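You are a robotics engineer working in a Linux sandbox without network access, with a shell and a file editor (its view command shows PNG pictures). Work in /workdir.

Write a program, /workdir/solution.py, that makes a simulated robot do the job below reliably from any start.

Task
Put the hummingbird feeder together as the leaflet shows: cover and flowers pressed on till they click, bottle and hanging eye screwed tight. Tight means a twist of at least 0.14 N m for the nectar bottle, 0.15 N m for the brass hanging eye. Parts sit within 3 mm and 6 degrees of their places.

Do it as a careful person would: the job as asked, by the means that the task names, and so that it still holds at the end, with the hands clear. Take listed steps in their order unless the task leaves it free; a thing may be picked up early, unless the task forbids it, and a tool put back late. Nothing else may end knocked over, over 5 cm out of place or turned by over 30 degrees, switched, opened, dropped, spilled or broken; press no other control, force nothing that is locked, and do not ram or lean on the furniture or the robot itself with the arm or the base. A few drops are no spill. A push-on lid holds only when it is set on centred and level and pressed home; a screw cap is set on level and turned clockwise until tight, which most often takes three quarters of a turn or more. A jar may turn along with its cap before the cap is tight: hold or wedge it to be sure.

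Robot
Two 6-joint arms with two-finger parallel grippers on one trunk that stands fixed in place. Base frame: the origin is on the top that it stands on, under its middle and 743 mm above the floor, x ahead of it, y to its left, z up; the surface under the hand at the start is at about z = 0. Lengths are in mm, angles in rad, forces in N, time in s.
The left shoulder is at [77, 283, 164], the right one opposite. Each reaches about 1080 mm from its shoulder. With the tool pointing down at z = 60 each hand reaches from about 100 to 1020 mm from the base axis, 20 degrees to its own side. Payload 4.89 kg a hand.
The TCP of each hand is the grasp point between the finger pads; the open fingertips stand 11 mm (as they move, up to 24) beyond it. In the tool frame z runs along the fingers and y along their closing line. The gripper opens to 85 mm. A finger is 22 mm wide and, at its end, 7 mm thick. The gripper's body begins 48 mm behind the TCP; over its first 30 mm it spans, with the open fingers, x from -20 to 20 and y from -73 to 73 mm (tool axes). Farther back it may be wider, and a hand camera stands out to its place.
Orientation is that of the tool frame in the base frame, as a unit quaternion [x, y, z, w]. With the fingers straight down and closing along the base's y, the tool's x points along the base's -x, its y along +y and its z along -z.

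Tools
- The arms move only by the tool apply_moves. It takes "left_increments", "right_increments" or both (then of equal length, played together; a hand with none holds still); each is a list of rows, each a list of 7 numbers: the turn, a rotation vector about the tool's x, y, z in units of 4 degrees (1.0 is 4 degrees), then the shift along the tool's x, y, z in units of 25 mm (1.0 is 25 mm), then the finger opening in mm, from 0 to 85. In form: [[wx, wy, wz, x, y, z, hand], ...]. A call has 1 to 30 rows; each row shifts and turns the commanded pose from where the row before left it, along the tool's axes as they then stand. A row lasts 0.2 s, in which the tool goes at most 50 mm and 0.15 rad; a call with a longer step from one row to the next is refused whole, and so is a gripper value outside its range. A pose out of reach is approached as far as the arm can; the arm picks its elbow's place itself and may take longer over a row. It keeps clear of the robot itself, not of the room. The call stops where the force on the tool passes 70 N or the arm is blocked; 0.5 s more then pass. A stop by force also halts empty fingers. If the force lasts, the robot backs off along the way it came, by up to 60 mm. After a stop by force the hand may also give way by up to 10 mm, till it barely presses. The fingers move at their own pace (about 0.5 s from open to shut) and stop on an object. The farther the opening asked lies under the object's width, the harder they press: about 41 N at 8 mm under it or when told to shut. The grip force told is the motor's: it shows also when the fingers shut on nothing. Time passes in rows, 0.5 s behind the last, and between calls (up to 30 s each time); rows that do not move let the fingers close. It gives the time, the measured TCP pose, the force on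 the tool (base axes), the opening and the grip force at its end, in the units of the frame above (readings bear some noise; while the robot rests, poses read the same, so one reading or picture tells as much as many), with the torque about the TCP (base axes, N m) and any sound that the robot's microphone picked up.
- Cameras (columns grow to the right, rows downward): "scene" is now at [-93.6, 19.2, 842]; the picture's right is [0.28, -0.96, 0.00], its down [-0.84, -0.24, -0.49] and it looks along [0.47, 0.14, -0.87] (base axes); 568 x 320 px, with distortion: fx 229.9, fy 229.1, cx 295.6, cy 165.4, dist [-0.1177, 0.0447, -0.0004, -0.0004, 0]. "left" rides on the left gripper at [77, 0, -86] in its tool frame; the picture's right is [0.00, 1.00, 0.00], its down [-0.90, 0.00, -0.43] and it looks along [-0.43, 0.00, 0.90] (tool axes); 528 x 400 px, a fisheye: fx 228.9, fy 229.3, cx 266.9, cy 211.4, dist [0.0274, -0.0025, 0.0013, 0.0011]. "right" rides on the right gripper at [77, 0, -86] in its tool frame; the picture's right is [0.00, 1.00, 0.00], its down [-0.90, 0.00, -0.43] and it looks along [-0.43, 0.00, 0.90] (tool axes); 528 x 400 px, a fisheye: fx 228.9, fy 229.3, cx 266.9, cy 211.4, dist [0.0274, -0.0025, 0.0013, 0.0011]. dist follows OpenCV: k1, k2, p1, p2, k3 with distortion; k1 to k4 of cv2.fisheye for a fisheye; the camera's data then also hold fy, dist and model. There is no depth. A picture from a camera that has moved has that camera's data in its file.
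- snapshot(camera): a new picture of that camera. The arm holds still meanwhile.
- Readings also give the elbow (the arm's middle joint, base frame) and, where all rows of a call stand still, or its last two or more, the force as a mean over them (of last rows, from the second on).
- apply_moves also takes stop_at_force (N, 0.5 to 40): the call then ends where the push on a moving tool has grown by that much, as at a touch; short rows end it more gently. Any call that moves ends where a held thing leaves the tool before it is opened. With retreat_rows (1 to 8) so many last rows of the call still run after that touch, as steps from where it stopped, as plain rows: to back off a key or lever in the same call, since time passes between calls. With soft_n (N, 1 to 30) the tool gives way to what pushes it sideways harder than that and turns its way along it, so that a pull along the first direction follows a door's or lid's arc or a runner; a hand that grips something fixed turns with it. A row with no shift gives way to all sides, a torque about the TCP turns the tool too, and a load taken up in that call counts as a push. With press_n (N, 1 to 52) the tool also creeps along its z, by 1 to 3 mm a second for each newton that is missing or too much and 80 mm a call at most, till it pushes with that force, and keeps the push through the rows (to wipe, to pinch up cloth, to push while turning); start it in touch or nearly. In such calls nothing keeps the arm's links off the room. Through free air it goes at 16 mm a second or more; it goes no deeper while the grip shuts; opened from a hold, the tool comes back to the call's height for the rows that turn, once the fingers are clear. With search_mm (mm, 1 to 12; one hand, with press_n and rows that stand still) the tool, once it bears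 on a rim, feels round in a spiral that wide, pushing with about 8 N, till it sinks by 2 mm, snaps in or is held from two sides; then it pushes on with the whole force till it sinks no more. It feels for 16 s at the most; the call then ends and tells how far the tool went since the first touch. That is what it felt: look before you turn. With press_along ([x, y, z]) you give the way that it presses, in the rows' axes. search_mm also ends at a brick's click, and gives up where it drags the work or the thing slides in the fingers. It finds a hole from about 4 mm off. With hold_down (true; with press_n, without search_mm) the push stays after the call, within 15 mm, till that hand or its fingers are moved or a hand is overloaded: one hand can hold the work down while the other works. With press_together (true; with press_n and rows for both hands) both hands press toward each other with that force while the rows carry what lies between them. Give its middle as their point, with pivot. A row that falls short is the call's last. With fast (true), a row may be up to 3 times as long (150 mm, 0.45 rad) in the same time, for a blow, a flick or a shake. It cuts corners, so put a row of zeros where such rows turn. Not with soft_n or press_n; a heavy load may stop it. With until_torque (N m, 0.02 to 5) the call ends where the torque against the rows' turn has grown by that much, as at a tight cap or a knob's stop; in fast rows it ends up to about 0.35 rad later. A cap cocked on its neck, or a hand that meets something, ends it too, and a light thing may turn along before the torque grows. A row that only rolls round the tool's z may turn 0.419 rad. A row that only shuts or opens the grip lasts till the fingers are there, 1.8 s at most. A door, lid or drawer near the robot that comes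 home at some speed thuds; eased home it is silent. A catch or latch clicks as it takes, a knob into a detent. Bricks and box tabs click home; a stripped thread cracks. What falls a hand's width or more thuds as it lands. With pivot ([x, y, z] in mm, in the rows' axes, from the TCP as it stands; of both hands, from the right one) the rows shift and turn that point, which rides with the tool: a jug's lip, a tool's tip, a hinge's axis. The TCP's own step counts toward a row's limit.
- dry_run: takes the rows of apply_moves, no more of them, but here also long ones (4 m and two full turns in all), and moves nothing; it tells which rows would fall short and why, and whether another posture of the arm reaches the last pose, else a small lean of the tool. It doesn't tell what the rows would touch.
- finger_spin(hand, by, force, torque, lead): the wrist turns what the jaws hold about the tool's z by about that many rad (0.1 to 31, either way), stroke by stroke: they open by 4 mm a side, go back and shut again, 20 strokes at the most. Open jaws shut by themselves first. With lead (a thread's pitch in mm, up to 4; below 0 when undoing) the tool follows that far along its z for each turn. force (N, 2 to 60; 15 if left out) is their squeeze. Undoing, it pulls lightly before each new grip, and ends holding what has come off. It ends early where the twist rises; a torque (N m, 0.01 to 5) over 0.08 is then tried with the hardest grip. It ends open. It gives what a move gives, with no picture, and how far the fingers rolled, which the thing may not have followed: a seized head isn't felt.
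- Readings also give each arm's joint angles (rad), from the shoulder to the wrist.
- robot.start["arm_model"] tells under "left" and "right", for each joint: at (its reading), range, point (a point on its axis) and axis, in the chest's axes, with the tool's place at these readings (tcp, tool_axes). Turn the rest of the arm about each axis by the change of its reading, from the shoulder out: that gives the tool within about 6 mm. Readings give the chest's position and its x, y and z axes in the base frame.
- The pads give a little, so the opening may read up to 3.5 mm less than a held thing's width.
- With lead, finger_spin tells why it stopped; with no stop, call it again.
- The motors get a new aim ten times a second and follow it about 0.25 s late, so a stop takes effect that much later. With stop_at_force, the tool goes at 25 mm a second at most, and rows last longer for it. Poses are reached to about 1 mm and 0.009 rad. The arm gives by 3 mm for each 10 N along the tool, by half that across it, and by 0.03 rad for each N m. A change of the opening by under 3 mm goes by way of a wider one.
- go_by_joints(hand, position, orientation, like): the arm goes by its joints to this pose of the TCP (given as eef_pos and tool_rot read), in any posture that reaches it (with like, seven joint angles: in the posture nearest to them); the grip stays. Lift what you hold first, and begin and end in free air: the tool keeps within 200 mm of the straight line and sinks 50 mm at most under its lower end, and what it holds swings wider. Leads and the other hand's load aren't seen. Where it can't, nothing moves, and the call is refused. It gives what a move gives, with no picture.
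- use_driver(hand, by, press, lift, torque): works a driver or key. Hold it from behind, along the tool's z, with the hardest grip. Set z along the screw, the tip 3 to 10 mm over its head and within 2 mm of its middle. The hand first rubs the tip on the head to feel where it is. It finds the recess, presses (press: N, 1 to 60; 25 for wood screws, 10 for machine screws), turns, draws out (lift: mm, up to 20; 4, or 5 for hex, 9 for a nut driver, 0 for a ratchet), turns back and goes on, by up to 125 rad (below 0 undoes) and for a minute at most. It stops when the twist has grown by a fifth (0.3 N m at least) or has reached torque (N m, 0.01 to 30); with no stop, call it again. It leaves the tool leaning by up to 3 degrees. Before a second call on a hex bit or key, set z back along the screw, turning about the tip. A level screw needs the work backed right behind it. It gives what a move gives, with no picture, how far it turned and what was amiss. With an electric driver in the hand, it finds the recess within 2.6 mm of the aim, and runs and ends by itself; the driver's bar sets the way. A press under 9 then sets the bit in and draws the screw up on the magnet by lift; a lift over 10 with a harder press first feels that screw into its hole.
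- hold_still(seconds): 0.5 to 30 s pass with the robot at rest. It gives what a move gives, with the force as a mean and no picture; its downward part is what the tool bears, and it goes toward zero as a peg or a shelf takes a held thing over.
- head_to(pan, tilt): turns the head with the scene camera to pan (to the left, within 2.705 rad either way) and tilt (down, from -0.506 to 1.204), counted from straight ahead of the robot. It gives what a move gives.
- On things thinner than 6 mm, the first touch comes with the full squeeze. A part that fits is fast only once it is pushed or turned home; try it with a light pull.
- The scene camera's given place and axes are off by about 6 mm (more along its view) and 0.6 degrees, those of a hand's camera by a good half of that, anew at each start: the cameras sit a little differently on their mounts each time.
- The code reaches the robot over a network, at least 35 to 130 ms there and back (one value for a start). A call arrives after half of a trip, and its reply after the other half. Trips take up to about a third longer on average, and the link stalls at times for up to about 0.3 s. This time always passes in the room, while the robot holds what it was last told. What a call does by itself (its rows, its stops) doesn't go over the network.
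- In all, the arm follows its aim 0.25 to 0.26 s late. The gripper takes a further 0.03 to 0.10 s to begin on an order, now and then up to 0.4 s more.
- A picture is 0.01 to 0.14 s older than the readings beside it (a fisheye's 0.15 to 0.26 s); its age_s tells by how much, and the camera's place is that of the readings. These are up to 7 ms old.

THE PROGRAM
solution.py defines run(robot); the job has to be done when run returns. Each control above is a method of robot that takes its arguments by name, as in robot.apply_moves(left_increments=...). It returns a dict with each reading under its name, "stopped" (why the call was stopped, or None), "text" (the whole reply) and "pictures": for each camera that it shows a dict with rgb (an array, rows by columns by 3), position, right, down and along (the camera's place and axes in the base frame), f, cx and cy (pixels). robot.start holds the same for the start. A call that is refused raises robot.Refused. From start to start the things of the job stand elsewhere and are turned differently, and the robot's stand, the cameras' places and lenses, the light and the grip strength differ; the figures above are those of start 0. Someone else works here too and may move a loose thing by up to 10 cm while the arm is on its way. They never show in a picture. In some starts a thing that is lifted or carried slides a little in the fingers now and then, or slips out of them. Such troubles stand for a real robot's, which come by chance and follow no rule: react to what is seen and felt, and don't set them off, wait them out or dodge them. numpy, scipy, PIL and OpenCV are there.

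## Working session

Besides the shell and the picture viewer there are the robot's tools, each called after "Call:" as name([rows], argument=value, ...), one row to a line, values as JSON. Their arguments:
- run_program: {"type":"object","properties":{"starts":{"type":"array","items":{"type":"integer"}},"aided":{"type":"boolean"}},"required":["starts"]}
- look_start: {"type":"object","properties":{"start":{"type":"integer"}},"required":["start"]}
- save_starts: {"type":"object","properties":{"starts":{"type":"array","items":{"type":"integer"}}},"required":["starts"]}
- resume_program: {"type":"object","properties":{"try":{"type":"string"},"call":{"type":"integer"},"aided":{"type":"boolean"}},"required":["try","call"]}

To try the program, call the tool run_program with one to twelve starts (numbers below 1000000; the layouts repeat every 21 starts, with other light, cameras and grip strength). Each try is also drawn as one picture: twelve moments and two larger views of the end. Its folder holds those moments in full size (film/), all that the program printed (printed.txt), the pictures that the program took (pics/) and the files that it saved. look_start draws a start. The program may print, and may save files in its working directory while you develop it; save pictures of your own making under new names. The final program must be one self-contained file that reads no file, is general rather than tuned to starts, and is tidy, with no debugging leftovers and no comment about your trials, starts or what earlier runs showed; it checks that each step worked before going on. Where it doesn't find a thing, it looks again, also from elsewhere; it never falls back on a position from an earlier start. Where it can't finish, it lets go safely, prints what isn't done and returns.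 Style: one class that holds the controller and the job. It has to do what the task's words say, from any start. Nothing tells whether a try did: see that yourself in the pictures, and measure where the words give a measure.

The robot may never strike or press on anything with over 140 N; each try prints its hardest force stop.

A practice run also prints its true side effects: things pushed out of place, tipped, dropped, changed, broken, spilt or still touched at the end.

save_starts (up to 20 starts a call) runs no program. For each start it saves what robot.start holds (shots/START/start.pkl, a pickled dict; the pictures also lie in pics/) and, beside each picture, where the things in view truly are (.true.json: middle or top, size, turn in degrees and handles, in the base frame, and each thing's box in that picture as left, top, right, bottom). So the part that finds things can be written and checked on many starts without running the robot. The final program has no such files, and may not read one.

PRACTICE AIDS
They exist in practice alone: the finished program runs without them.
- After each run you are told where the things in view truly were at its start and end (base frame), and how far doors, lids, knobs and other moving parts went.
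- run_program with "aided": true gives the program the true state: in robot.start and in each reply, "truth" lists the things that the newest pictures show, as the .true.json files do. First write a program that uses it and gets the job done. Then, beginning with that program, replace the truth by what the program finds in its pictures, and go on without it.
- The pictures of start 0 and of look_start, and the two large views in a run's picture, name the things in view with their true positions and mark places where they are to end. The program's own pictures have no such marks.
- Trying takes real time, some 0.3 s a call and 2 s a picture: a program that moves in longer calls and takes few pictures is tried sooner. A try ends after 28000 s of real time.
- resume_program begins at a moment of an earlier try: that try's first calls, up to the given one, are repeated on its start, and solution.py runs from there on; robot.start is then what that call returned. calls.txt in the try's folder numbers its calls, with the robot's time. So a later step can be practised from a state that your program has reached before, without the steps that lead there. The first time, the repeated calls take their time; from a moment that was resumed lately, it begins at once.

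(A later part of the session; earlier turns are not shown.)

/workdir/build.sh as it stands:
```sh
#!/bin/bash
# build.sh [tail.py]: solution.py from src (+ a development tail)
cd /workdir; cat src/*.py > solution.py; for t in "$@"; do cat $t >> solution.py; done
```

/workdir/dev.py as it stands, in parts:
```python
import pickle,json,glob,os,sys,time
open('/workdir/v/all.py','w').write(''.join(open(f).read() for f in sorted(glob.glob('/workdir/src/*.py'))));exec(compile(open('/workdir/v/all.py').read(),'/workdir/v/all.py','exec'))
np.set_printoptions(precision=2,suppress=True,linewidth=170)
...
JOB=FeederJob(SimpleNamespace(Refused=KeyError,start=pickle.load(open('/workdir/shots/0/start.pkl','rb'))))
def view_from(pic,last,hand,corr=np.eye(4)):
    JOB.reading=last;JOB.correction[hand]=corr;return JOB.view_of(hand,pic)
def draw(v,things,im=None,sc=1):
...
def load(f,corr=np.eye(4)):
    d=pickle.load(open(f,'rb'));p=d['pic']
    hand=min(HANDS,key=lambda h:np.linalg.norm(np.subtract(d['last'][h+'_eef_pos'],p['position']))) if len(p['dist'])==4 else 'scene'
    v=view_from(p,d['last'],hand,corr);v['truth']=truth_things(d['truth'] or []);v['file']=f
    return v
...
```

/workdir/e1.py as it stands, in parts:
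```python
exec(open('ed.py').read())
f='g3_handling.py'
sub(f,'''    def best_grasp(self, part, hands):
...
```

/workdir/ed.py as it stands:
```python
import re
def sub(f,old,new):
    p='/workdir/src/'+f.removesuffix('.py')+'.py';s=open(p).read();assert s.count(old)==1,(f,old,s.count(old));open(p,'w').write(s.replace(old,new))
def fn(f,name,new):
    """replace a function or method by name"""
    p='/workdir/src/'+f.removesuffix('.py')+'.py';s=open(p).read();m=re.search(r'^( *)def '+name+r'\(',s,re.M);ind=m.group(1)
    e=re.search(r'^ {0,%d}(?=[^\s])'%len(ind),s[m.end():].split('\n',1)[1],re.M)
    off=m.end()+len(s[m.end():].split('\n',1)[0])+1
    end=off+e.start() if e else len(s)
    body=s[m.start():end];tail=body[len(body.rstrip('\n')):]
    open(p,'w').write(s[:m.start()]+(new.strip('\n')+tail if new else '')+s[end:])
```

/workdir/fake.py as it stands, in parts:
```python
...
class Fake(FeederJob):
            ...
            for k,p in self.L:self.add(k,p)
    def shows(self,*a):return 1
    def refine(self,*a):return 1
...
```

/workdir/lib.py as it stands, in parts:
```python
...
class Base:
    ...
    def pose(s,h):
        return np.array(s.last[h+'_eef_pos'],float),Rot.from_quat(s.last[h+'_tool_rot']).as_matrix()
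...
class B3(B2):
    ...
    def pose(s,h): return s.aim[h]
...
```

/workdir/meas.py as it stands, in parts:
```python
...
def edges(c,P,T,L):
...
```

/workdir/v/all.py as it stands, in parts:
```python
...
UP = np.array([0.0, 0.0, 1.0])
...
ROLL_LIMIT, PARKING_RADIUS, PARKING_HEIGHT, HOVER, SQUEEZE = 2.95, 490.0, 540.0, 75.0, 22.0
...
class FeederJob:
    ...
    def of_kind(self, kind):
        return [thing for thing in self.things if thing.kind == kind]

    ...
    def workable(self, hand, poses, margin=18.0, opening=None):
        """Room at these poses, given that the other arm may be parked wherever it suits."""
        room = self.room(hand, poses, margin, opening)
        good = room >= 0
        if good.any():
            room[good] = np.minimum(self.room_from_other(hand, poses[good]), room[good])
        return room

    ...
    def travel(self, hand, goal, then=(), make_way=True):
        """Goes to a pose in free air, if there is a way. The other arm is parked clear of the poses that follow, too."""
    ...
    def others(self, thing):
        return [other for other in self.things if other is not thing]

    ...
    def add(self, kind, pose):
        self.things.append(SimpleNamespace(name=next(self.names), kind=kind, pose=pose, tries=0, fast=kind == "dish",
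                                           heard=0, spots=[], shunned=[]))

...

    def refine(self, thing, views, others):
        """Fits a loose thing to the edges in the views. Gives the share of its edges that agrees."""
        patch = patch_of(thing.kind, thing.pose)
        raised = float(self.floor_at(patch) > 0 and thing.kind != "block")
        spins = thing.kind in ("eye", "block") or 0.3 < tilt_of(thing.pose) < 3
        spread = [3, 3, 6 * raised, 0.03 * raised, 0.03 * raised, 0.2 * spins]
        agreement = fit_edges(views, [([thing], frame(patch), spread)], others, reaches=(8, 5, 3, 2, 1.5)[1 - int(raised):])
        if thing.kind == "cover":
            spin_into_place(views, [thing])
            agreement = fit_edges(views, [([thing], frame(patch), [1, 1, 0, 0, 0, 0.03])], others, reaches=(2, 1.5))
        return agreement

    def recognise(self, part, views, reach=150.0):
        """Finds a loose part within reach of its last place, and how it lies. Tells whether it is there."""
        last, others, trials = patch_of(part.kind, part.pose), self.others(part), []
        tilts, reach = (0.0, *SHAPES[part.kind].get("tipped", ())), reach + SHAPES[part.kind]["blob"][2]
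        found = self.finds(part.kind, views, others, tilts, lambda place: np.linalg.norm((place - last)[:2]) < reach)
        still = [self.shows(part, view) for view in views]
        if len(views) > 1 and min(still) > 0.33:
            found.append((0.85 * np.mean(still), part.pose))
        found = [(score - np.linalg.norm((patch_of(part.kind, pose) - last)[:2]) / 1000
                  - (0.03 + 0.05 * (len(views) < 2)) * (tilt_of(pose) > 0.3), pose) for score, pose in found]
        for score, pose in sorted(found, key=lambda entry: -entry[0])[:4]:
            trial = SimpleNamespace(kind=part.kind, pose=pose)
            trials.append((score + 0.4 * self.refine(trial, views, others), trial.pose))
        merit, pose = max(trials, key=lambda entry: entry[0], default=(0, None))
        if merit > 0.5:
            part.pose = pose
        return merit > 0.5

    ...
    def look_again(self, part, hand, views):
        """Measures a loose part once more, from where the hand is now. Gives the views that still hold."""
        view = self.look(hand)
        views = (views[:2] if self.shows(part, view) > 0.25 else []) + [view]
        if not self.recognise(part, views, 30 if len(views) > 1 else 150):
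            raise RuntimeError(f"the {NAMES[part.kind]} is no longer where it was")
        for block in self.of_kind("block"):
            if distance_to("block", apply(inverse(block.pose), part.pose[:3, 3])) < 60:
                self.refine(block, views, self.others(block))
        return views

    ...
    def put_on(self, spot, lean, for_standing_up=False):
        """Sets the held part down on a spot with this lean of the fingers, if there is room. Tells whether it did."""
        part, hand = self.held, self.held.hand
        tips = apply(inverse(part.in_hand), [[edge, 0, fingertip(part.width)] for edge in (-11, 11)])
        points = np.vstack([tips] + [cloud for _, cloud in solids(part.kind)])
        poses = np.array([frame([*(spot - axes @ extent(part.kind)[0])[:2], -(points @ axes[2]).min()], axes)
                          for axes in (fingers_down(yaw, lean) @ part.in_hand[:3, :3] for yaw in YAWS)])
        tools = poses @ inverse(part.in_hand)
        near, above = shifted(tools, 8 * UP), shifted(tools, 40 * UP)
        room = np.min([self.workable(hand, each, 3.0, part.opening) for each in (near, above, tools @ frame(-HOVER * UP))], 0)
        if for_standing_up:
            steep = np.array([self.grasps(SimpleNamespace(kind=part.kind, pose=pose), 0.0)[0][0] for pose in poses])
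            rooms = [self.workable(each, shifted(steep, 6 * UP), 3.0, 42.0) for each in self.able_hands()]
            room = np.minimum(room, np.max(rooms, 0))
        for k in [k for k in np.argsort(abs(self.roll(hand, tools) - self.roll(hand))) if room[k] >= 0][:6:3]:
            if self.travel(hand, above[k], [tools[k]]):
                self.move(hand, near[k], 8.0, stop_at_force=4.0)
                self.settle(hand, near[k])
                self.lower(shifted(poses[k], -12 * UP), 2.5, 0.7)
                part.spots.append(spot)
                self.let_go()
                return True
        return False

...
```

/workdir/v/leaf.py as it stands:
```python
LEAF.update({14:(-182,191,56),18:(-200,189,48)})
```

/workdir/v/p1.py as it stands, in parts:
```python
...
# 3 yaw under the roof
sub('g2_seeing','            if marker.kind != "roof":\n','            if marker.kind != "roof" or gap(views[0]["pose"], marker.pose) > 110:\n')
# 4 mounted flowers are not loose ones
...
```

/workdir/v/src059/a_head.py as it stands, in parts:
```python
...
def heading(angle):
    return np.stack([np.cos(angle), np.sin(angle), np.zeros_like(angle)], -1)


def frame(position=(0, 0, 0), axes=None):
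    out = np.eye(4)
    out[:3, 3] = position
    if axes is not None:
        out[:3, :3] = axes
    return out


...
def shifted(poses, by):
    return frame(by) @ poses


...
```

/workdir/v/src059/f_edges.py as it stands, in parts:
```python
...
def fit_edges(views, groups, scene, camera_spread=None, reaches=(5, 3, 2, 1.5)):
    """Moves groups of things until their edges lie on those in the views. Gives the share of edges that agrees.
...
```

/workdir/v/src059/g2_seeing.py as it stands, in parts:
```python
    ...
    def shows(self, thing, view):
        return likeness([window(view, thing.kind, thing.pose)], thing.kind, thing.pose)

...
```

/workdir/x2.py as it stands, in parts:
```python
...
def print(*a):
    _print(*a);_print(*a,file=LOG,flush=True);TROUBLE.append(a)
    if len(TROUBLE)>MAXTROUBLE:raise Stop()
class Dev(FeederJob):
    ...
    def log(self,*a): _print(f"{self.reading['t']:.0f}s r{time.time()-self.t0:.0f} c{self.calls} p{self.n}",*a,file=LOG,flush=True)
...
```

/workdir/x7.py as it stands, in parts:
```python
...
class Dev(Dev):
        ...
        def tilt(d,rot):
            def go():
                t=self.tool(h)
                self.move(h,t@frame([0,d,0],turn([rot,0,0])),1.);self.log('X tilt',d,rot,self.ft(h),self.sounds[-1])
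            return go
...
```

```bash
cd /workdir && grep -n "p4[89] \|p5[0-8] " runs/059_start339/log.txt | cut -c1-200; grep -n "p2[89] \|p3[01] " runs/059_start361/log.txt | cut -c1-330; cat > t73.py <<'E'
exec(open('/workdir/dev.py').read())
ims=[]
for n in (50,51,53,55,56,57):
    d=pickle.load(open(f'runs/059_start339/{n:03d}.pkl','rb'))
    v=view_from(d['pic'],d['last'],d['hand'],d['corr'])
    ims.append(draw(v,[(k,p) for k,p,f,h in d['things'] if k=='cup']))
cv2.imwrite('o.png',np.vstack([np.hstack(ims[:3]),np.hstack(ims[3:])]))
E
python3 t73.py; cat src/e_vision.py
```

```text
100:453s r577 c291 p48  held roof shift (-0.7 0.2 0.1) deg (-0.0 -0.0 -0.0) err(1.2 -0.3 -0.5) t1
101:453s r577 c291 p48  feeder True (333.5 30.5) moved0.2 err(0.5 -0.5 -0.6) t0 dyaw0 rod(333.6 31.4)
102:456s r581 c292 p48 FEEL roof (333.6 31.4 156.0)
103:465s r592 c296 p48   low f2.5 (334.0 31.9 198.8)  (0.2 -1.5 -0.7)
104:469s r599 c297 p48   low f2.5 (334.0 31.8 160.4)  (1.4 -2.3 -1.1)
105:472s r603 c298 p48   low f2.5 (334.0 31.7 156.4) stop (-0.1 -1.3 -1.1)
106:478s r611 c303 p49  feeder True (334.0 30.8) moved0.5 err(1.0 -0.2 -0.6) t0 dyaw-0 rod(333.7 31.4)
107:478s r611 c303 p49 INSPECT roof True 0.1 err(1.0 -0.3 -0.7) t0 [('dish', -3.0), ('cover', -93.0)]
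108:488s r619 c308 p50  rec cup 1 True (247.3 347.4 -0.0) tilt0 moved0.1 err(0.3 -0.6 -0.0) t0
109:492s r623 c313 p51  rec cup 1 False (247.3 347.4 -0.0) tilt0 moved0.0 err(0.3 -0.6 -0.0) t0
111:495s r626 c316 p52  rec cup 1 True (247.4 347.7 -0.0) tilt0 moved0.3 err(0.4 -0.3 -0.0) t0
112:497s r629 c320 p53  rec cup 1 False (247.4 347.7 -0.0) tilt0 moved0.0 err(0.4 -0.3 -0.0) t0
114:502s r634 c323 p54  rec cup 1 True (247.4 347.3 0.0) tilt0 moved0.4 err(0.4 -0.7 0.0) t0
115:506s r638 c327 p55  rec cup 1 False (247.4 347.3 0.0) tilt0 moved0.0 err(0.4 -0.7 0.0) t0
117:533s r658 c336 p56  rec cup 1 True (247.1 347.7 -0.0) tilt0 moved0.5 err(0.1 -0.3 -0.0) t0
118:536s r661 c340 p57  rec cup 2 True (247.2 347.7 -0.0) tilt0 moved0.1 err(0.2 -0.3 -0.0) t0
119:547s r669 c347 p57 GRIP cup right w48.0 lean0 roll-0.1 (0.5 0.0 10.8)
120:554s r676 c351 p58  held cup shift (0.3 -0.0 0.2) deg (-0.0 0.0 -0.0) err(0.4 0.2 -0.7) t0
121:554s r676 c351 p58  feeder True (333.5 31.2) moved0.6 err(0.5 0.2 -0.6) t0 dyaw-0 rod(333.1 31.8)
122:556s r677 c352 p58 FEEL cup (333.1 31.8 191.5)
123:562s r683 c356 p58   low f2.5 (331.9 33.3 226.0) stop (-0.2 0.2 0.3)
124:570s r690 c361 p58   low f2.5 (332.7 32.1 217.0)  (0.5 -0.2 -0.1)
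125:573s r694 c362 p58   low f2.5 (333.5 32.0 195.7)  (-1.1 -1.4 -0.2)
126:576s r698 c363 p58   low f2.5 (333.0 31.3 191.1) stop (0.5 0.7 0.3)
35:220s r232 c134 p28  rec flower 2 True (98.7 -184.4 20.5) tilt180 moved0.1 err(0.7 -1.4 0.3) t180
36:225s r238 c139 p29  rec flower 3 True (98.8 -184.4 20.5) tilt180 moved0.1 err(0.8 -1.4 0.3) t180
37:234s r243 c144 p29 GRIP flower left w26.1 lean43 roll1.5 (-6.9 0.0 22.3)
38:236s r247 c146 p30  held flower shift (0.1 -0.1 -0.1) deg (-0.0 -0.0 -0.0) err(-0.4 0.0 -0.6) t180
39:250s r258 c152 p30   low f2.5 (309.8 -105.8 14.4) stop (0.5 -0.2 0.4)
40:253s r261 c154 p30 NOTE left hand out of reach, approached as far as the arm can: row 2 (row 2: the arm would meet the other arm; short by 4.0 mm and 0.0 rad)
41:253s r261 c154 p30 PUT flower (309.8 -105.8 14.4) tilt91
42:253s r262 c155 p30 DRY left hand would fall short: row 1, 2 (row 1: the arm would meet the other arm; short by 21.0 mm and 0.07 rad; another posture of the arm reaches the last pose)
43:275s r278 c162 p31  rec flower 1 True (307.5 -116.3 3.1) tilt51 moved10.8 err(1.0 -0.4 0.6) t51


# ---------------------------------------------------------------- finding things by colour

# Hue from, hue to (degrees), least and most saturation, with the table taken as white.
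COLOURS = {"red": (-16, 11, 0.42, 2), "copper": (11, 25, 0.42, 2), "wood": (21, 35, 0.45, 2), "yellow": (35, 62, 0.4, 2),
           "brass": (34, 62, 0.36, 2), "green": (85, 190, 0.16, 2), "pink": (-70, 9, 0.14, 0.68), "ink": (-20, 30, 0.3, 2)}
# Spots (across, up) on the leaflet's face: the green dish, the big round roof, other drawings; blank paper.
SPOTS = [(-155, 185), (103, 40), (-52, 198), (52, 183), (-153, 128), (-52, 118), (-100, 52), (-100, 25), (-52, 91)]
BLANKS = [(155, 120), (0, 40), (-165, 40), (48, 35), (160, 40), (-103, 122), (0, 120), (105, 110), (112, 195), (-50, 45)]
SIGHT_STEPS = np.concatenate([np.geomspace(2, 60, 16), np.arange(75, 300, 15), np.arange(300, 800, 40)])


def develop(view):
    """Adds hue, saturation and value against the table's white, brightness against the table nearby, and edge tones."""
    pixels = view["rgb"][::4, ::4][view["table"]] + 1.0
    plain = pixels[np.log(pixels).std(1) < 0.2]
    plain = plain[plain.mean(1) > 0.6 * np.percentile(plain.mean(1), 80)] if len(plain) > 50 else np.full((1, 3), 160.0)
    balanced = cv2.GaussianBlur(view["rgb"], (0, 0), 0.6) / np.median(plain, 0).astype(np.float32)
    _, saturation, value = view["hsv"] = cv2.split(cv2.cvtColor(balanced, cv2.COLOR_RGB2HSV))
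    grey = (saturation < 0.3) * view["free"] + 1e-4
    nearby = cv2.GaussianBlur(value * grey, (0, 0), 7) / cv2.GaussianBlur(grey, (0, 0), 7)
    view["bright"] = np.clip((value / (nearby + 1e-3) - 0.7) / 0.25, 0, 1)
    view["tones"] = balanced @ np.array([[0.17, 0.17, 0.17], [1, -1, 0], [0.5, 0.5, -1]], np.float32).T
    return view


def evidence(view, colour):
    """How much each pixel looks like this colour, from 0 to 1."""
    if colour not in view:
        (hue, saturation, value), (first, last, least, most) = view["hsv"], COLOURS[colour]
        inside = (last - first) / 2 - abs(wrap(hue - (first + last) / 2, 360))
        steps = [inside / 6, (saturation - least) / (0.6 * least), (most - saturation) / 0.15, (value - 0.14) / 0.08]
        shade = {"yellow": 0.7 + 0.3 * view["bright"], "brass": 1 - 0.45 * view["bright"]}.get(colour, 1)
        view[colour] = (np.clip(np.min(steps, axis=0) + 0.5, 0, 1) * shade * view["free"]).astype(np.float32)
    return view[colour]


def hidden(points, camera, things, slack=-0.7):
    """Which points lie behind one of these things, as seen from the camera."""
    span = camera - points
    reach = np.minimum(SIGHT_STEPS / np.linalg.norm(span, axis=-1, keepdims=True), 0.9)
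    ray = points[..., None, :] + reach[..., None] * span[..., None, :]
    blocked = np.zeros(points.shape[:-1], bool)
    for thing in things:
        local = apply(inverse(thing.pose), ray)
        blocked |= (distance_to(thing.kind, local, False) < slack).any(-1)
        if thing.kind == "roof":
            low, high = local[..., 0, :], apply(inverse(thing.pose), camera)
            crossing = low + (high - low) * (low[..., 2:] / (low[..., 2:] - high[2] + 1e-9))
            blocked |= (low[..., 2] < -1) & (high[2] > 0) & (np.linalg.norm(crossing, axis=-1) < 73)
    return blocked


def in_sight(view, points, things=()):
    camera, pixels = view["pose"][:3, 3], project(view, points)
    framed = ((pixels > 3) & (pixels < np.array(view["free"].shape[::-1]) - 4)).all(-1)
    framed &= unit(points - camera) @ view["pose"][:3, 2] > (0.43 if view["hand"] else 0.5)
    framed &= sample(view["depth"], pixels) > np.linalg.norm(points - camera, axis=-1)
    return framed & ~behind_fingers(view, points) & ~hidden(points, camera, things)


def window(view, kind, pose):
    """The colours round a thing's place in a picture, enlarged or shrunk to a handy size."""
    middle, radius = middle_of(kind, pose), extent(kind)[1]
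    if tilt_of(pose) > 0.3:
        middle = patch_of(kind, pose)
    distance = np.linalg.norm(middle - view["pose"][:3, 3])
    zoom = 20 / (view["focal"][0] * radius / distance)
    corner = project(view, middle) - 40 / zoom
    pixels = np.stack(np.meshgrid(np.arange(80), np.arange(80)), -1) / zoom + corner
    free = uncovered(view, pixels, distance)
    colours = {colour: free * sample(evidence(view, colour), pixels) for colour in dict(solids(kind))}
    return dict(view=view, corner=corner, zoom=zoom, colours=colours, any=np.max(list(colours.values()), axis=0),
                free=free, weight=min(1.0, 12 * radius / distance))


def likeness(windows, kind, pose, doubt=0.0):
    """Overlap of a thing's outline with its colours, averaged over the views in which it shows."""
    total, weights, clouds = 0.0, doubt + 1e-6, solids(kind)
    points = apply(pose, np.vstack([cloud for _, cloud in clouds]))
    for part in windows:
        pixels = np.round((project(part["view"], points) - part["corner"]) * part["zoom"] * 16).astype(np.int32)
        mask, first, colours = np.zeros((80, 80), np.uint8), 0, list(part["colours"])
        for colour, cloud in clouds:
            cv2.fillConvexPoly(mask, cv2.convexHull(pixels[first:first + len(cloud)]), 1 + colours.index(colour), shift=4)
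            first += len(cloud)
        around = (cv2.dilate(mask, np.ones((9, 9), np.uint8)) > 0) & (mask == 0)
        area = part["free"][mask > 0].sum()
        inside = sum(part["colours"][colour][mask == 1 + number].sum() for number, colour in enumerate(colours))
        weight = part["weight"] * area / max(np.count_nonzero(mask), 1)
        total += weight * (inside / (area + 1e-6) - part["any"][around].sum() / (part["free"][around].sum() + 1))
        weights += weight
    return total / weights


def climb(score, start, steps, halvings=3):
    """Pattern search for a peak of the score. Gives its height and its place."""
    place, steps = np.array(start, float), np.diag(steps)
    best = score(place)
    for _ in range(halvings + 1):
        for _ in range(6):
            before = best
            for step in steps:
                for trial in (place + step, place - step):
                    value = score(trial)
                    if value > best:
                        best, place = value, trial
                        break
            if best == before:
                break
        steps = steps / 2
    return best, place


def blobs(view, colour, height, smallest, largest):
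    """Places at this height of the patches of a colour whose thickness is right, as radii in mm."""
    mask = (evidence(view, colour) > 0.3).astype(np.uint8)
    depth = cv2.GaussianBlur(cv2.distanceTransform(mask, cv2.DIST_L2, 3), (0, 0), 0.8)
    rows, columns = np.nonzero((depth >= cv2.dilate(depth, np.ones((7, 7), np.uint8))) & (depth > 0.55))
    points = at_height(view, np.column_stack([columns, rows]), height)
    radius = depth[rows, columns] * np.linalg.norm(points - view["pose"][:3, 3], axis=1) / view["focal"][0]
    return points[(radius > smallest) & (radius < largest) & (np.hypot(points[:, 0] - 200, points[:, 1] - 100) < 720)]


def blob_of(kind, tilt):
    return SHAPES[kind].get("lying_blob" if tilt > 0.3 else "blob", SHAPES[kind]["blob"])


def patch_of(kind, pose):
    """The middle of the coloured patch that a thing is found by."""
    return apply(pose, blob_of(kind, tilt_of(pose))[1] * UP)


def resting(kind, place, tilt, bearing, floor=0.0):
    """Pose of a thing that rests on the floor with its patch over this place and its axis tipped towards a bearing."""
    axes = turn(UP * bearing) @ turn([0, tilt, 0]) @ turn(UP * np.pi / 2)
    lowest = min((cloud @ axes[2]).min() for _, cloud in solids(kind))
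    return frame([*(place[:2] - axes[:2, 2] * blob_of(kind, tilt)[1]), floor - lowest], axes)


def candidates(kind, views, things, tilt=0.0, floor=0.0, wanted=lambda place: True):
    """Wanted places where the views agree on a thing of this kind at this tilt, the likeliest first, as (score, pose)."""
    colour, _, radius = blob_of(kind, tilt)
    height, seeds = patch_of(kind, resting(kind, UP, tilt, 0.0, floor))[2], []
    for seed in np.vstack([blobs(view, colour, height, 0.25 * radius, 1.7 * radius) for view in views]):
        if all(np.linalg.norm(seed - other) > 0.6 * radius for other in seeds) and wanted(seed):
            seeds.append(seed)
    sideways = 0 < tilt < 3
    bearings = np.arange(16 if sideways else 8 if kind in ("block", "eye") else 1) * np.pi / 8
    sights = np.array([in_sight(view, np.reshape(seeds, (-1, 3)), things) for view in views]).T if seeds else []
    starts = []
    for seed, sight in zip(seeds, sights):
        windows = [window(view, kind, resting(kind, seed, tilt, 0.0, floor)) for view, shows in zip(views, sight) if shows]
        doubt = 0.5 * np.mean([part["weight"] for part in windows] or [1]) * (len(views) > 2)
        scores = [likeness(windows, kind, resting(kind, seed, tilt, bearing, floor), doubt) for bearing in bearings]
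        starts += [(scores[k], windows, doubt, [*seed[:2], bearings[k]]) for k in np.argsort(scores)[::-1][:1 + 3 * sideways]]
    found, free = [], 2 + (len(bearings) > 1)
    for _, windows, doubt, start in sorted(starts, key=lambda start: -start[0])[:4 if radius > 30 else 10]:
        def pose_at(place):
            return resting(kind, place, tilt, [*place, 0.0][2], floor)
        score, place = climb(lambda place: likeness(windows, kind, pose_at(place), doubt), start[:free],
                             [0.3 * radius, 0.3 * radius, 0.3][:free])
        found.append((score, pose_at(place)))
    kept = []
    for score, pose in sorted(found, key=lambda entry: -entry[0]):
        if all(np.linalg.norm(patch_of(kind, pose) - patch_of(kind, other)) > 1.5 * radius for _, other in kept):
            kept.append((score, pose))
    return kept


def find_leaflet(views, in_front):
    """The share of the leaflet's drawings that agrees with the views, and its pose, which leaves these points in front."""
    flat = np.array(SPOTS + BLANKS, float)
    face = np.column_stack([flat[:, 0], LEAFLET_SLOPE * flat[:, 1] - LEAFLET[1], flat[:, 1]])
    maps = [{colour: cv2.GaussianBlur(evidence(view, colour), (0, 0), 1.5) for colour in ("ink", "green")} for view in views]

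    def score(places):
        places = np.reshape(places, (-1, 3))
        across, back = heading(places[:, 2])[:, None], heading(places[:, 2] + np.pi / 2)[:, None]
        points = (places * [1, 1, 0])[:, None] + face[:, :1] * across + face[:, 1:2] * back + face[:, 2:] * UP
        total, seen = np.zeros((2,) + points.shape[:2])
        for view, colours in zip(views, maps):
            pixels = project(view, points)
            facing = unit(view["pose"][:3, 3] - points[:, 1]) * (LEAFLET_SLOPE * UP - back[:, 0])
            shows = uncovered(view, pixels, np.linalg.norm(points - view["pose"][:3, 3], axis=-1))
            shows *= facing.sum(1, keepdims=True) > 0.25
            value = sample(colours["ink"], pixels)
            value[:, 0] = sample(colours["green"], pixels[:, :1])[:, 0]
            total, seen = total + shows * value, seen + shows
        share = total / (seen + 0.3)
        behind = (((in_front - places[:, None]) * back).sum(-1) > -40).any(1)
        return share[:, :len(SPOTS)].mean(1) - 1.5 * share[:, len(SPOTS):].mean(1) - behind

    disc = face[1]
    anchors = np.vstack([blobs(view, "ink", disc[2], 10, 40) for view in views] + [np.zeros((1, 3))])
    yaws = np.arange(72) * np.pi / 36
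    offsets = disc[0] * heading(yaws) + disc[1] * heading(yaws + np.pi / 2)
    places = ((anchors[:, None] - offsets) * [1, 1, 0] + yaws[:, None] * UP).reshape(-1, 3)
    best, place = max((climb(lambda place: score(place)[0], start, [6, 6, 0.04], 2)
                       for start in places[np.argsort(-score(places))[:3]]), key=lambda entry: entry[0])
    return best, frame([*place[:2], 0], turn(UP * place[2]))
```

View /workdir/o.png

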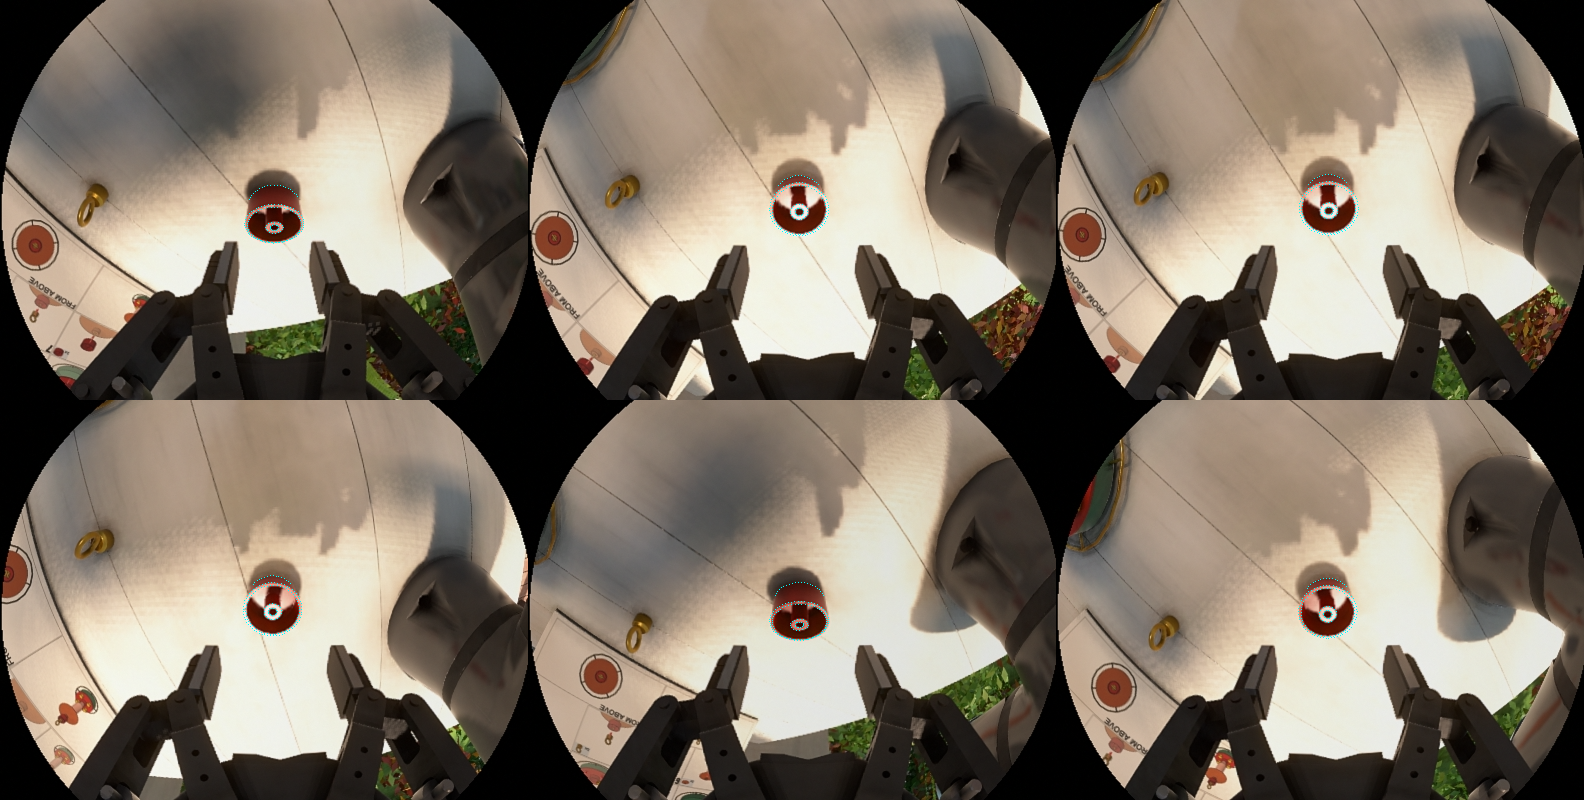

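```bash
cd /workdir && export OMP_NUM_THREADS=1 && cat src/f_edges.py && cat > t74.py <<'E'
exec(open('/workdir/dev.py').read())
import re,collections
rng=np.random.default_rng(0);R=collections.defaultdict(list)
for run in sorted(glob.glob('runs/05[79]_*')):
    L=[re.match(r'\d+s r\d+ c\d+ p(\d+) +rec (\w+) (\d) (\w+) \((.*?)\) tilt(\d+) moved([\d.]+)',l) for l in open(run+'/log.txt')]
    for m in L:
        if m and (m[3]!='1' or m[4]=='False') and float(m[7])<4:
            d=pickle.load(open(f'{run}/{int(m[1]):03d}.pkl','rb'));v=view_from(d['pic'],d['last'],d['hand'],d['corr'])
            T=[SimpleNamespace(kind=k,pose=p) for k,p,f,h in d['things']];q=np.array(m[5].split(),float)
            t=min([t for t in T if t.kind==m[2]],key=lambda t:np.linalg.norm(t.pose[:3,3]-q));O=[o for o in T if o is not t]
            def sc(p):
                tr=SimpleNamespace(kind=t.kind,pose=p);s=JOB.shows(tr,v)
                return s,fit_edges([dict(v)],[([tr],frame(p[:3,3]),[1,1,0,0,0,0])],O,reaches=(2,1.5))
            a=sc(t.pose);b=[sc(shifted(t.pose,heading(rng.uniform(0,7))*rng.uniform(25,100))) for _ in range(4)]
            R[t.kind].append((*a,max(x[0] for x in b),max(x[1] for x in b)))
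            if a[0]<.4:print(run,m[1],t.kind,m[4],m[6],np.round(a,2))
for k,r in R.items():
    r=np.array(r);print(k,len(r),'shows',np.percentile(r[:,0],[0,10,50]),'edges',np.percentile(r[:,1],[0,10,50]),'false shows',np.percentile(r[:,2],[90,100]),'false edges',np.percentile(r[:,3],[50,90,100]))
E
python3 t74.py
```

```text
# ---------------------------------------------------------------- measuring things by their edges

def nearest_edges(view, pixels, normals, reach):
    """For each pixel, how far along its normal the likeliest edge lies, and how clear that edge is (0 to 1)."""
    offsets = np.arange(-reach - 1.5, reach + 1.6, 0.5)
    tones = sample(view["tones"], pixels[:, None] + offsets[:, None] * normals[:, None])
    change, offsets = np.linalg.norm(tones[:, 4:] - tones[:, :-4], axis=-1), offsets[2:-2]
    before, here, after = change[:, :-2], change[:, 1:-1], change[:, 2:]
    merit = np.sqrt(here) * ((here >= before) & (here > after)) * np.exp(-(offsets[1:-1] / reach) ** 2)
    pick = np.arange(len(pixels)), merit.argmax(1)
    fraction = 0.25 * (after - before)[pick] / np.maximum((2 * here - before - after)[pick], 1e-6)
    return offsets[1:-1][pick[1]] + np.clip(fraction, -0.3, 0.3), np.clip(here[pick] / 0.12, 0, 1) ** 2 * (merit[pick] > 0)


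def pixel_rates(view, points, normals, pivot):
    """How fast points move along their normals in the picture, for each shift along and turn about the pivot's axes."""
    axes = pivot[:3, :3].T
    moves = np.concatenate([np.broadcast_to(axes, (len(points), 3, 3)), np.cross(axes, (points - pivot[:3, 3])[:, None])], 1)
    return ((project(view, points[:, None] + 1e-4 * moves) - project(view, points)[:, None]) * normals[:, None]).sum(-1) * 1e4


def fit_edges(views, groups, scene, camera_spread=None, reaches=(5, 3, 2, 1.5)):
    """Moves groups of things until their edges lie on those in the views. Gives the share of edges that agrees.

    A group is (things, pivot, spread): it moves as one, by shifts along and turns about the pivot's axes that are
    about as large as the six spreads. With camera_spread the views' one camera is corrected too.
    """
    spread = np.concatenate([group[2] for group in groups] + [camera_spread or np.zeros(6)]) + 1e-6
    moved, sights, agreement = np.zeros(len(spread)), [], 0.0
    for view, (number, (members, pivot, _)) in itertools.product(views, enumerate(groups)):
        for thing in members:
            points, tangents = edges_of(thing.kind, apply(inverse(thing.pose), view["pose"][:3, 3]))
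            shows = in_sight(view, apply(thing.pose, points), [thing] + [other for other in scene if other is not thing])
            if shows.sum() > 4:
                sights.append((view, number, pivot, thing, points[shows], tangents[shows]))
    for reach in reaches if sights else ():
        rates, misses, weights = [], [], []
        for view, number, pivot, thing, local, tangents in sights:
            points = apply(thing.pose, local)
            pixels = project(view, points)
            normals = unit(project(view, apply(thing.pose, local + 0.1 * tangents)) - pixels)[:, ::-1] * [1, -1]
            rate = np.zeros((len(points), len(spread)))
            rate[:, 6 * number:6 * number + 6] = pixel_rates(view, points, normals, pivot)
            rate[:, -6:] = -pixel_rates(view, points, normals, view["pose"])
            for series, value in zip((rates, misses, weights), (rate, *nearest_edges(view, pixels, normals, reach))):
                series.append(value)
        rates, misses, weights = np.vstack(rates) * spread, np.concatenate(misses), np.concatenate(weights)
        step = np.zeros(len(spread))
        for scale in np.array([0.7, 0.4, 0.3, 0.3]) * reach:
            trusted = rates.T * weights / (1 + ((misses - rates @ step) / scale) ** 2) ** 2
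            step = np.linalg.solve(trusted @ rates + np.eye(len(spread)), trusted @ misses - moved)
        moved += step
        agreement = np.mean((weights > 0.1) & (abs(misses - rates @ step) < 0.8))
        steps = (step * spread).reshape(-1, 6)
        for (members, pivot, _), motion in zip(groups, steps):
            for thing in members:
                thing.pose = pivot @ nudge(motion) @ inverse(pivot) @ thing.pose
        for view in views:
            view["pose"] = view["pose"] @ nudge(steps[-1])
    return agreement


def spin_into_place(views, things):
    """Turns things about the first one's axis until their spokes, holes and flowers lie on edges in the views."""
    centre, curves = frame(things[0].pose[:3, 3]), []
    for thing in things:
        shape = SHAPES[thing.kind]
        marks = [(points + side * radius * np.cross(tangents, UP), tangents)
                 for points, tangents, radius in shape.get("tubes", [])[1:] for side in (-1, 1)]
        marks += [circle(13.3, 20.5, 20), circle(2.4, 15.5, 12)] if thing.kind == "flower" else shape.get("lines", [])
        curves += [apply(inverse(centre) @ thing.pose, [points, points + 0.1 * tangents]) for points, tangents in marks]
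    spins = np.arange(-120, 120) * np.pi / 120
    points, ahead = np.einsum("sij,cpj->cspi", turn(spins[:, None] * UP), np.concatenate(curves, 1)) + centre[:3, 3]
    clarity = np.zeros(len(spins))
    for view in views:
        pixels = project(view, points)
        normals = 1.2 * unit(project(view, ahead) - pixels)[..., ::-1] * [1, -1]
        change = np.linalg.norm(sample(view["tones"], pixels + normals) - sample(view["tones"], pixels - normals), axis=-1)
        free = sample(view["free"], pixels + normals) * sample(view["free"], pixels - normals)
        clarity += (np.minimum(change, 0.2) * free).sum(1)
    best = spins[np.argmax(clarity)]
    best = max(wrap(best + YAWS[::6]), key=lambda spin: np.interp(spin, spins, clarity) * (1 - 0.1 * abs(spin)))
    for thing in things:
        thing.pose = centre @ frame(axes=turn(UP * best)) @ inverse(centre) @ thing.pose
runs/057_start303 38 flower False 0 [0.   0.07]
runs/057_start306 59 roof False 0 [0.   0.13]
runs/057_start306 60 roof False 0 [-0.    0.08]
runs/059_start339 51 cup False 0 [0.17 0.63]
runs/059_start339 53 cup False 0 [0.18 0.59]
runs/059_start339 55 cup False 0 [0.22 0.62]
runs/059_start339 57 cup True 0 [0.29 0.67]
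cover 24 shows [0.66 0.8  0.95] edges [0.85 0.86 0.92] false shows [0.43 0.47] false edges [0.08 0.12 0.17]
flower 148 shows [0.   0.76 0.82] edges [0.07 0.51 0.66] false shows [0.06 0.22] false edges [0.1  0.25 0.83]
roof 34 shows [-0.   0.7  0.9] edges [0.08 0.84 0.92] false shows [0.41 0.52] false edges [0.08 0.12 0.2 ]
bottle 24 shows [0.48 0.54 0.6 ] edges [0.72 0.76 0.81] false shows [0.08 0.1 ] false edges [0.11 0.17 0.23]
cup 33 shows [0.17 0.31 0.88] edges [0.59 0.63 0.72] false shows [0.07 0.13] false edges [0.07 0.11 0.14]
eye 30 shows [0.51 0.58 0.64] edges [0.37 0.6  0.74] false shows [0.03 0.04] false edges [0.11 0.21 0.64]
```

```bash
cd /workdir && export OMP_NUM_THREADS=1 && python3 - <<'E'
exec(open('ed.py').read())
sub('g2_seeing','''    def refine(self, thing, views, others):''','''    def remains(self, part, view):
        """How surely a loose part is still in its place, by its colour or, as glare may wash that out, by its edges."""
        group = [SimpleNamespace(kind=part.kind, pose=part.pose)], frame(part.pose[:3, 3]), [1, 1, 0, 0, 0, 0]
        agreement = fit_edges([dict(view)], [group], self.others(part), reaches=(2, 1.5))
        return max(self.shows(part, view), 0.4 * (agreement > 0.5))

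    def refine(self, thing, views, others):''')
sub('g2_seeing','still = [self.shows(part, view)','still = [self.remains(part, view)')
sub('g3_handling','if self.shows(part, view) > 0.25','if self.remains(part, view) > 0.25')
sub('g3_handling','''        near, above = shifted(tools, 8 * UP), shifted(tools, 40 * UP)
        room = np.min([self.workable(hand, each, 3.0, part.opening) for each in (near, above, tools @ frame(-HOVER * UP))], 0)
''','''        near, above, drawn_back = shifted(tools, 8 * UP), shifted(tools, 40 * UP), tools @ frame(-HOVER * UP)
        room = np.min([self.workable(hand, each, 3.0, part.opening) for each in (near, above, drawn_back)], 0)
''')
sub('g3_handling','self.travel(hand, above[k], [tools[k]])','self.travel(hand, above[k], [tools[k], drawn_back[k]])')
E
sed -i 's/    def shows(self,\*a):return 1/    def shows(self,*a):return 1\n    def remains(self,*a):return 1/' fake.py
sed -i "s#open('/workdir/v/all.py','w').write(''.join(open(f).read() for f in sorted(glob.glob('/workdir/src/\*.py'))));exec(compile(open('/workdir/v/all.py').read(),#_S=''.join(open(f).read() for f in sorted(glob.glob('/workdir/src/*.py')));open('/workdir/v/all.py','w').write(_S);exec(compile(_S,#" dev.py; head -2 dev.py
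cat > t75.py <<'E'
exec(open('/workdir/dev.py').read())
for a,b in ((50,51),(52,53),(54,55)):
    V=[]
    for n in (a,b):
        d=pickle.load(open(f'runs/059_start339/{n:03d}.pkl','rb'));V.append(view_from(d['pic'],d['last'],d['hand'],d['corr']))
    JOB.things=[];JOB.feeder=[]
    for k,p,f,h in d['things']:
        JOB.add(k,p)
        if f:JOB.feeder.append(JOB.things[-1])
    c=JOB.of_kind('cup')[0];JOB.look=lambda h:V[1]
    print(len(JOB.look_again(c,'right',V[:1])),c.pose[:3,3])
E
python3 t75.py; grep -n "" runs/059_start361/calls.txt | sed -n 148,158p | cut -c1-250; grep -B3 -A25 "GRIP bottle" runs/059_start319/log.txt | sed -n 1,34p | cut -c1-160
```

```text
import pickle,json,glob,os,sys,time
_S=''.join(open(f).read() for f in sorted(glob.glob('/workdir/src/*.py')));open('/workdir/v/all.py','w').write(_S);exec(compile(_S,'/workdir/v/all.py','exec'))
2 [247.28 347.47  -0.  ]
2 [247.42 347.74  -0.  ]
2 [247.44 347.38   0.  ]
148:148 238.8 s apply_moves
149:149 238.8 s dry_run
150:150 244.2 s apply_moves
151:151 246.3 s apply_moves
152:152 249.6 s apply_moves
153:153 251.6 s apply_moves
154:154 252.6 s apply_moves
155:155 253.0 s dry_run
156:156 253.1 s dry_run
157:157 259.6 s apply_moves
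158:158 264.6 s apply_moves
506s r596 c319 p49 PUT roof (180.1 246.4 0.5) tilt0
512s r601 c322 p50  rec bottle 1 True (410.3 -138.5 0.0) tilt0 moved2.7 err(0.3 0.5 0.0) t0
515s r605 c327 p51  rec bottle 2 True (410.2 -138.7 0.0) tilt0 moved0.2 err(0.2 0.3 0.0) t0
525s r611 c334 p51 GRIP bottle right w5.5 lean0 roll-0.1 (0.5 0.0 8.4)
534s r621 c338 p52  held bottle shift (-0.0 -0.1 -0.6) deg (-0.0 -0.0 0.0) err(1.0 -0.3 0.7) t1
534s r622 c338 p52  feeder True (236.2 35.1) moved0.6 err(-0.8 0.1 -0.6) t0 dyaw-0
537s r623 c339 p52 FEEL bottle (236.2 35.1 34.0)
542s r629 c343 p52   low f2.5 (235.1 34.1 50.7) stop (0.3 -0.4 -0.9)
550s r637 c348 p52   low f2.5 (235.8 36.6 40.9) stop (0.6 -1.8 -2.3)
552s r639 c349 p52 HEARD ['pop']
554s r642 c352 p53  feeder True (235.2 37.2) moved2.4 err(-0.8 0.2 -0.6) t0 dyaw0
559s r645 c356 p53   wb w23.7 roll2.75 (235.9 37.8 40.8) (-0.1 0.0 0.9) T0.00
568s r652 c361 p54  feeder True (235.6 37.1) moved0.4 err(0.6 -0.9 -0.6) t0 dyaw0 rod(235.6 37.1)
568s r652 c361 p54 INSPECT bottle True 6.4 err(0.6 -0.9 0.4) t0 [('dish', -87.0), ('cover', -87.0)]
Trying again: the nectar bottle is not home yet
A snap joint has sprung open. Pressing it home again.
571s r656 c364 p55  feeder True (234.7 37.1) moved0.9 err(-0.3 -0.9 -0.6) t0 dyaw1 rod(234.7 37.1)
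582s r665 c370 p55 HEARD ['snap']
586s r668 c372 p55 NOTE poke right 4 False
592s r673 c377 p56  feeder True (236.5 36.1) moved2.1 err(0.5 0.1 -0.6) t0 dyaw0 rod(236.5 36.1)
600s r678 c381 p56 GRIP bottle right w23.7 lean0 roll-0.1 (-0.0 0.0 20.7)
604s r685 c382 p56   tw 2.61 roll-2.76 T-0.05 (236.2 35.2 39.2) (-1.4 1.1 0.5) 
605s r686 c383 p56   tw 0.00 roll-2.76 T-0.03 (236.5 35.5 39.2) (-1.0 -0.7 4.9)
612s r692 c387 p57  feeder True (236.1 36.3) moved0.5 err(0.1 0.3 -0.6) t0 dyaw-0
615s r694 c389 p57   wb w23.6 roll2.75 (235.5 36.9 39.3) (2.2 -1.0 0.3) T0.03
623s r704 c390 p57   tw 5.50 roll-1.28 T0.04 (235.5 36.2 37.1) (0.2 -0.1 2.0) 
625s r708 c391 p57   tw 1.47 roll-2.74 T0.04 (236.2 36.2 36.4) (0.4 0.5 0.6) 
627s r710 c392 p57   tw 0.00 roll-2.74 T-0.03 (236.3 36.3 36.4) (-0.3 -0.7 6.1)
634s r716 c396 p58  feeder True (236.4 35.7) moved0.7 err(-0.6 -0.3 -0.6) t0 dyaw1
637s r718 c398 p58   wb w23.6 roll2.74 (236.5 36.7 36.8) (0.3 -0.2 -0.8) T0.05
644s r728 c399 p58   tw 5.49 roll-1.28 T0.03 (236.1 34.9 34.8) (-0.5 -1.2 2.8) 
645s r730 c400 p58   tw 1.47 roll-1.50 T-0.06 (236.2 34.5 34.5) (-0.9 -0.7 0.4) stop
646s r732 c401 p58   tw 0.06 roll-1.55 T0.14 (236.2 34.6 34.4) (-0.8 -1.3 5.3)
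647s r733 c402 p58   tw 0.06 roll-1.62 T0.16 (236.2 34.6 34.4) (-0.6 -0.8 5.1)
```

```bash
cd /workdir && export OMP_NUM_THREADS=1 && (python3 fake.py 4 7 > a.txt 2>&1 &  python3 fake.py 9 11 > b.txt 2>&1; wait); cat a.txt b.txt | cut -c1-300; awk 'length>128' src/*.py; rm -f log.txt; ./build.sh; python3 -c "import solution" && cp solution.py v/solution_060.py
```

```text
4 t802 cpu17 coR flR11 flR43 >(117,166) flR2 >(138,226) flR32 h0 >(190,214) flR !r-15 flL flL11 roR11 h-0 >(181,248) boR roR cuR eyR
7 t734 cpu19 coR flR flL32 h3 >(437,4) flR flR25 h0 >(497,25) flR flR !l-22 cuR11 h-0 >(93,192) boR roL cuR eyL
9 t649 cpu10 coR flR flR flR flL25 h0 >(481,-7) flR boR roL !l-21 cuR eyR
11 t653 cpu11 coR flR flR flR flR cuR23 h0 >(232,270) boR roL cuR !l-29 eyR
```

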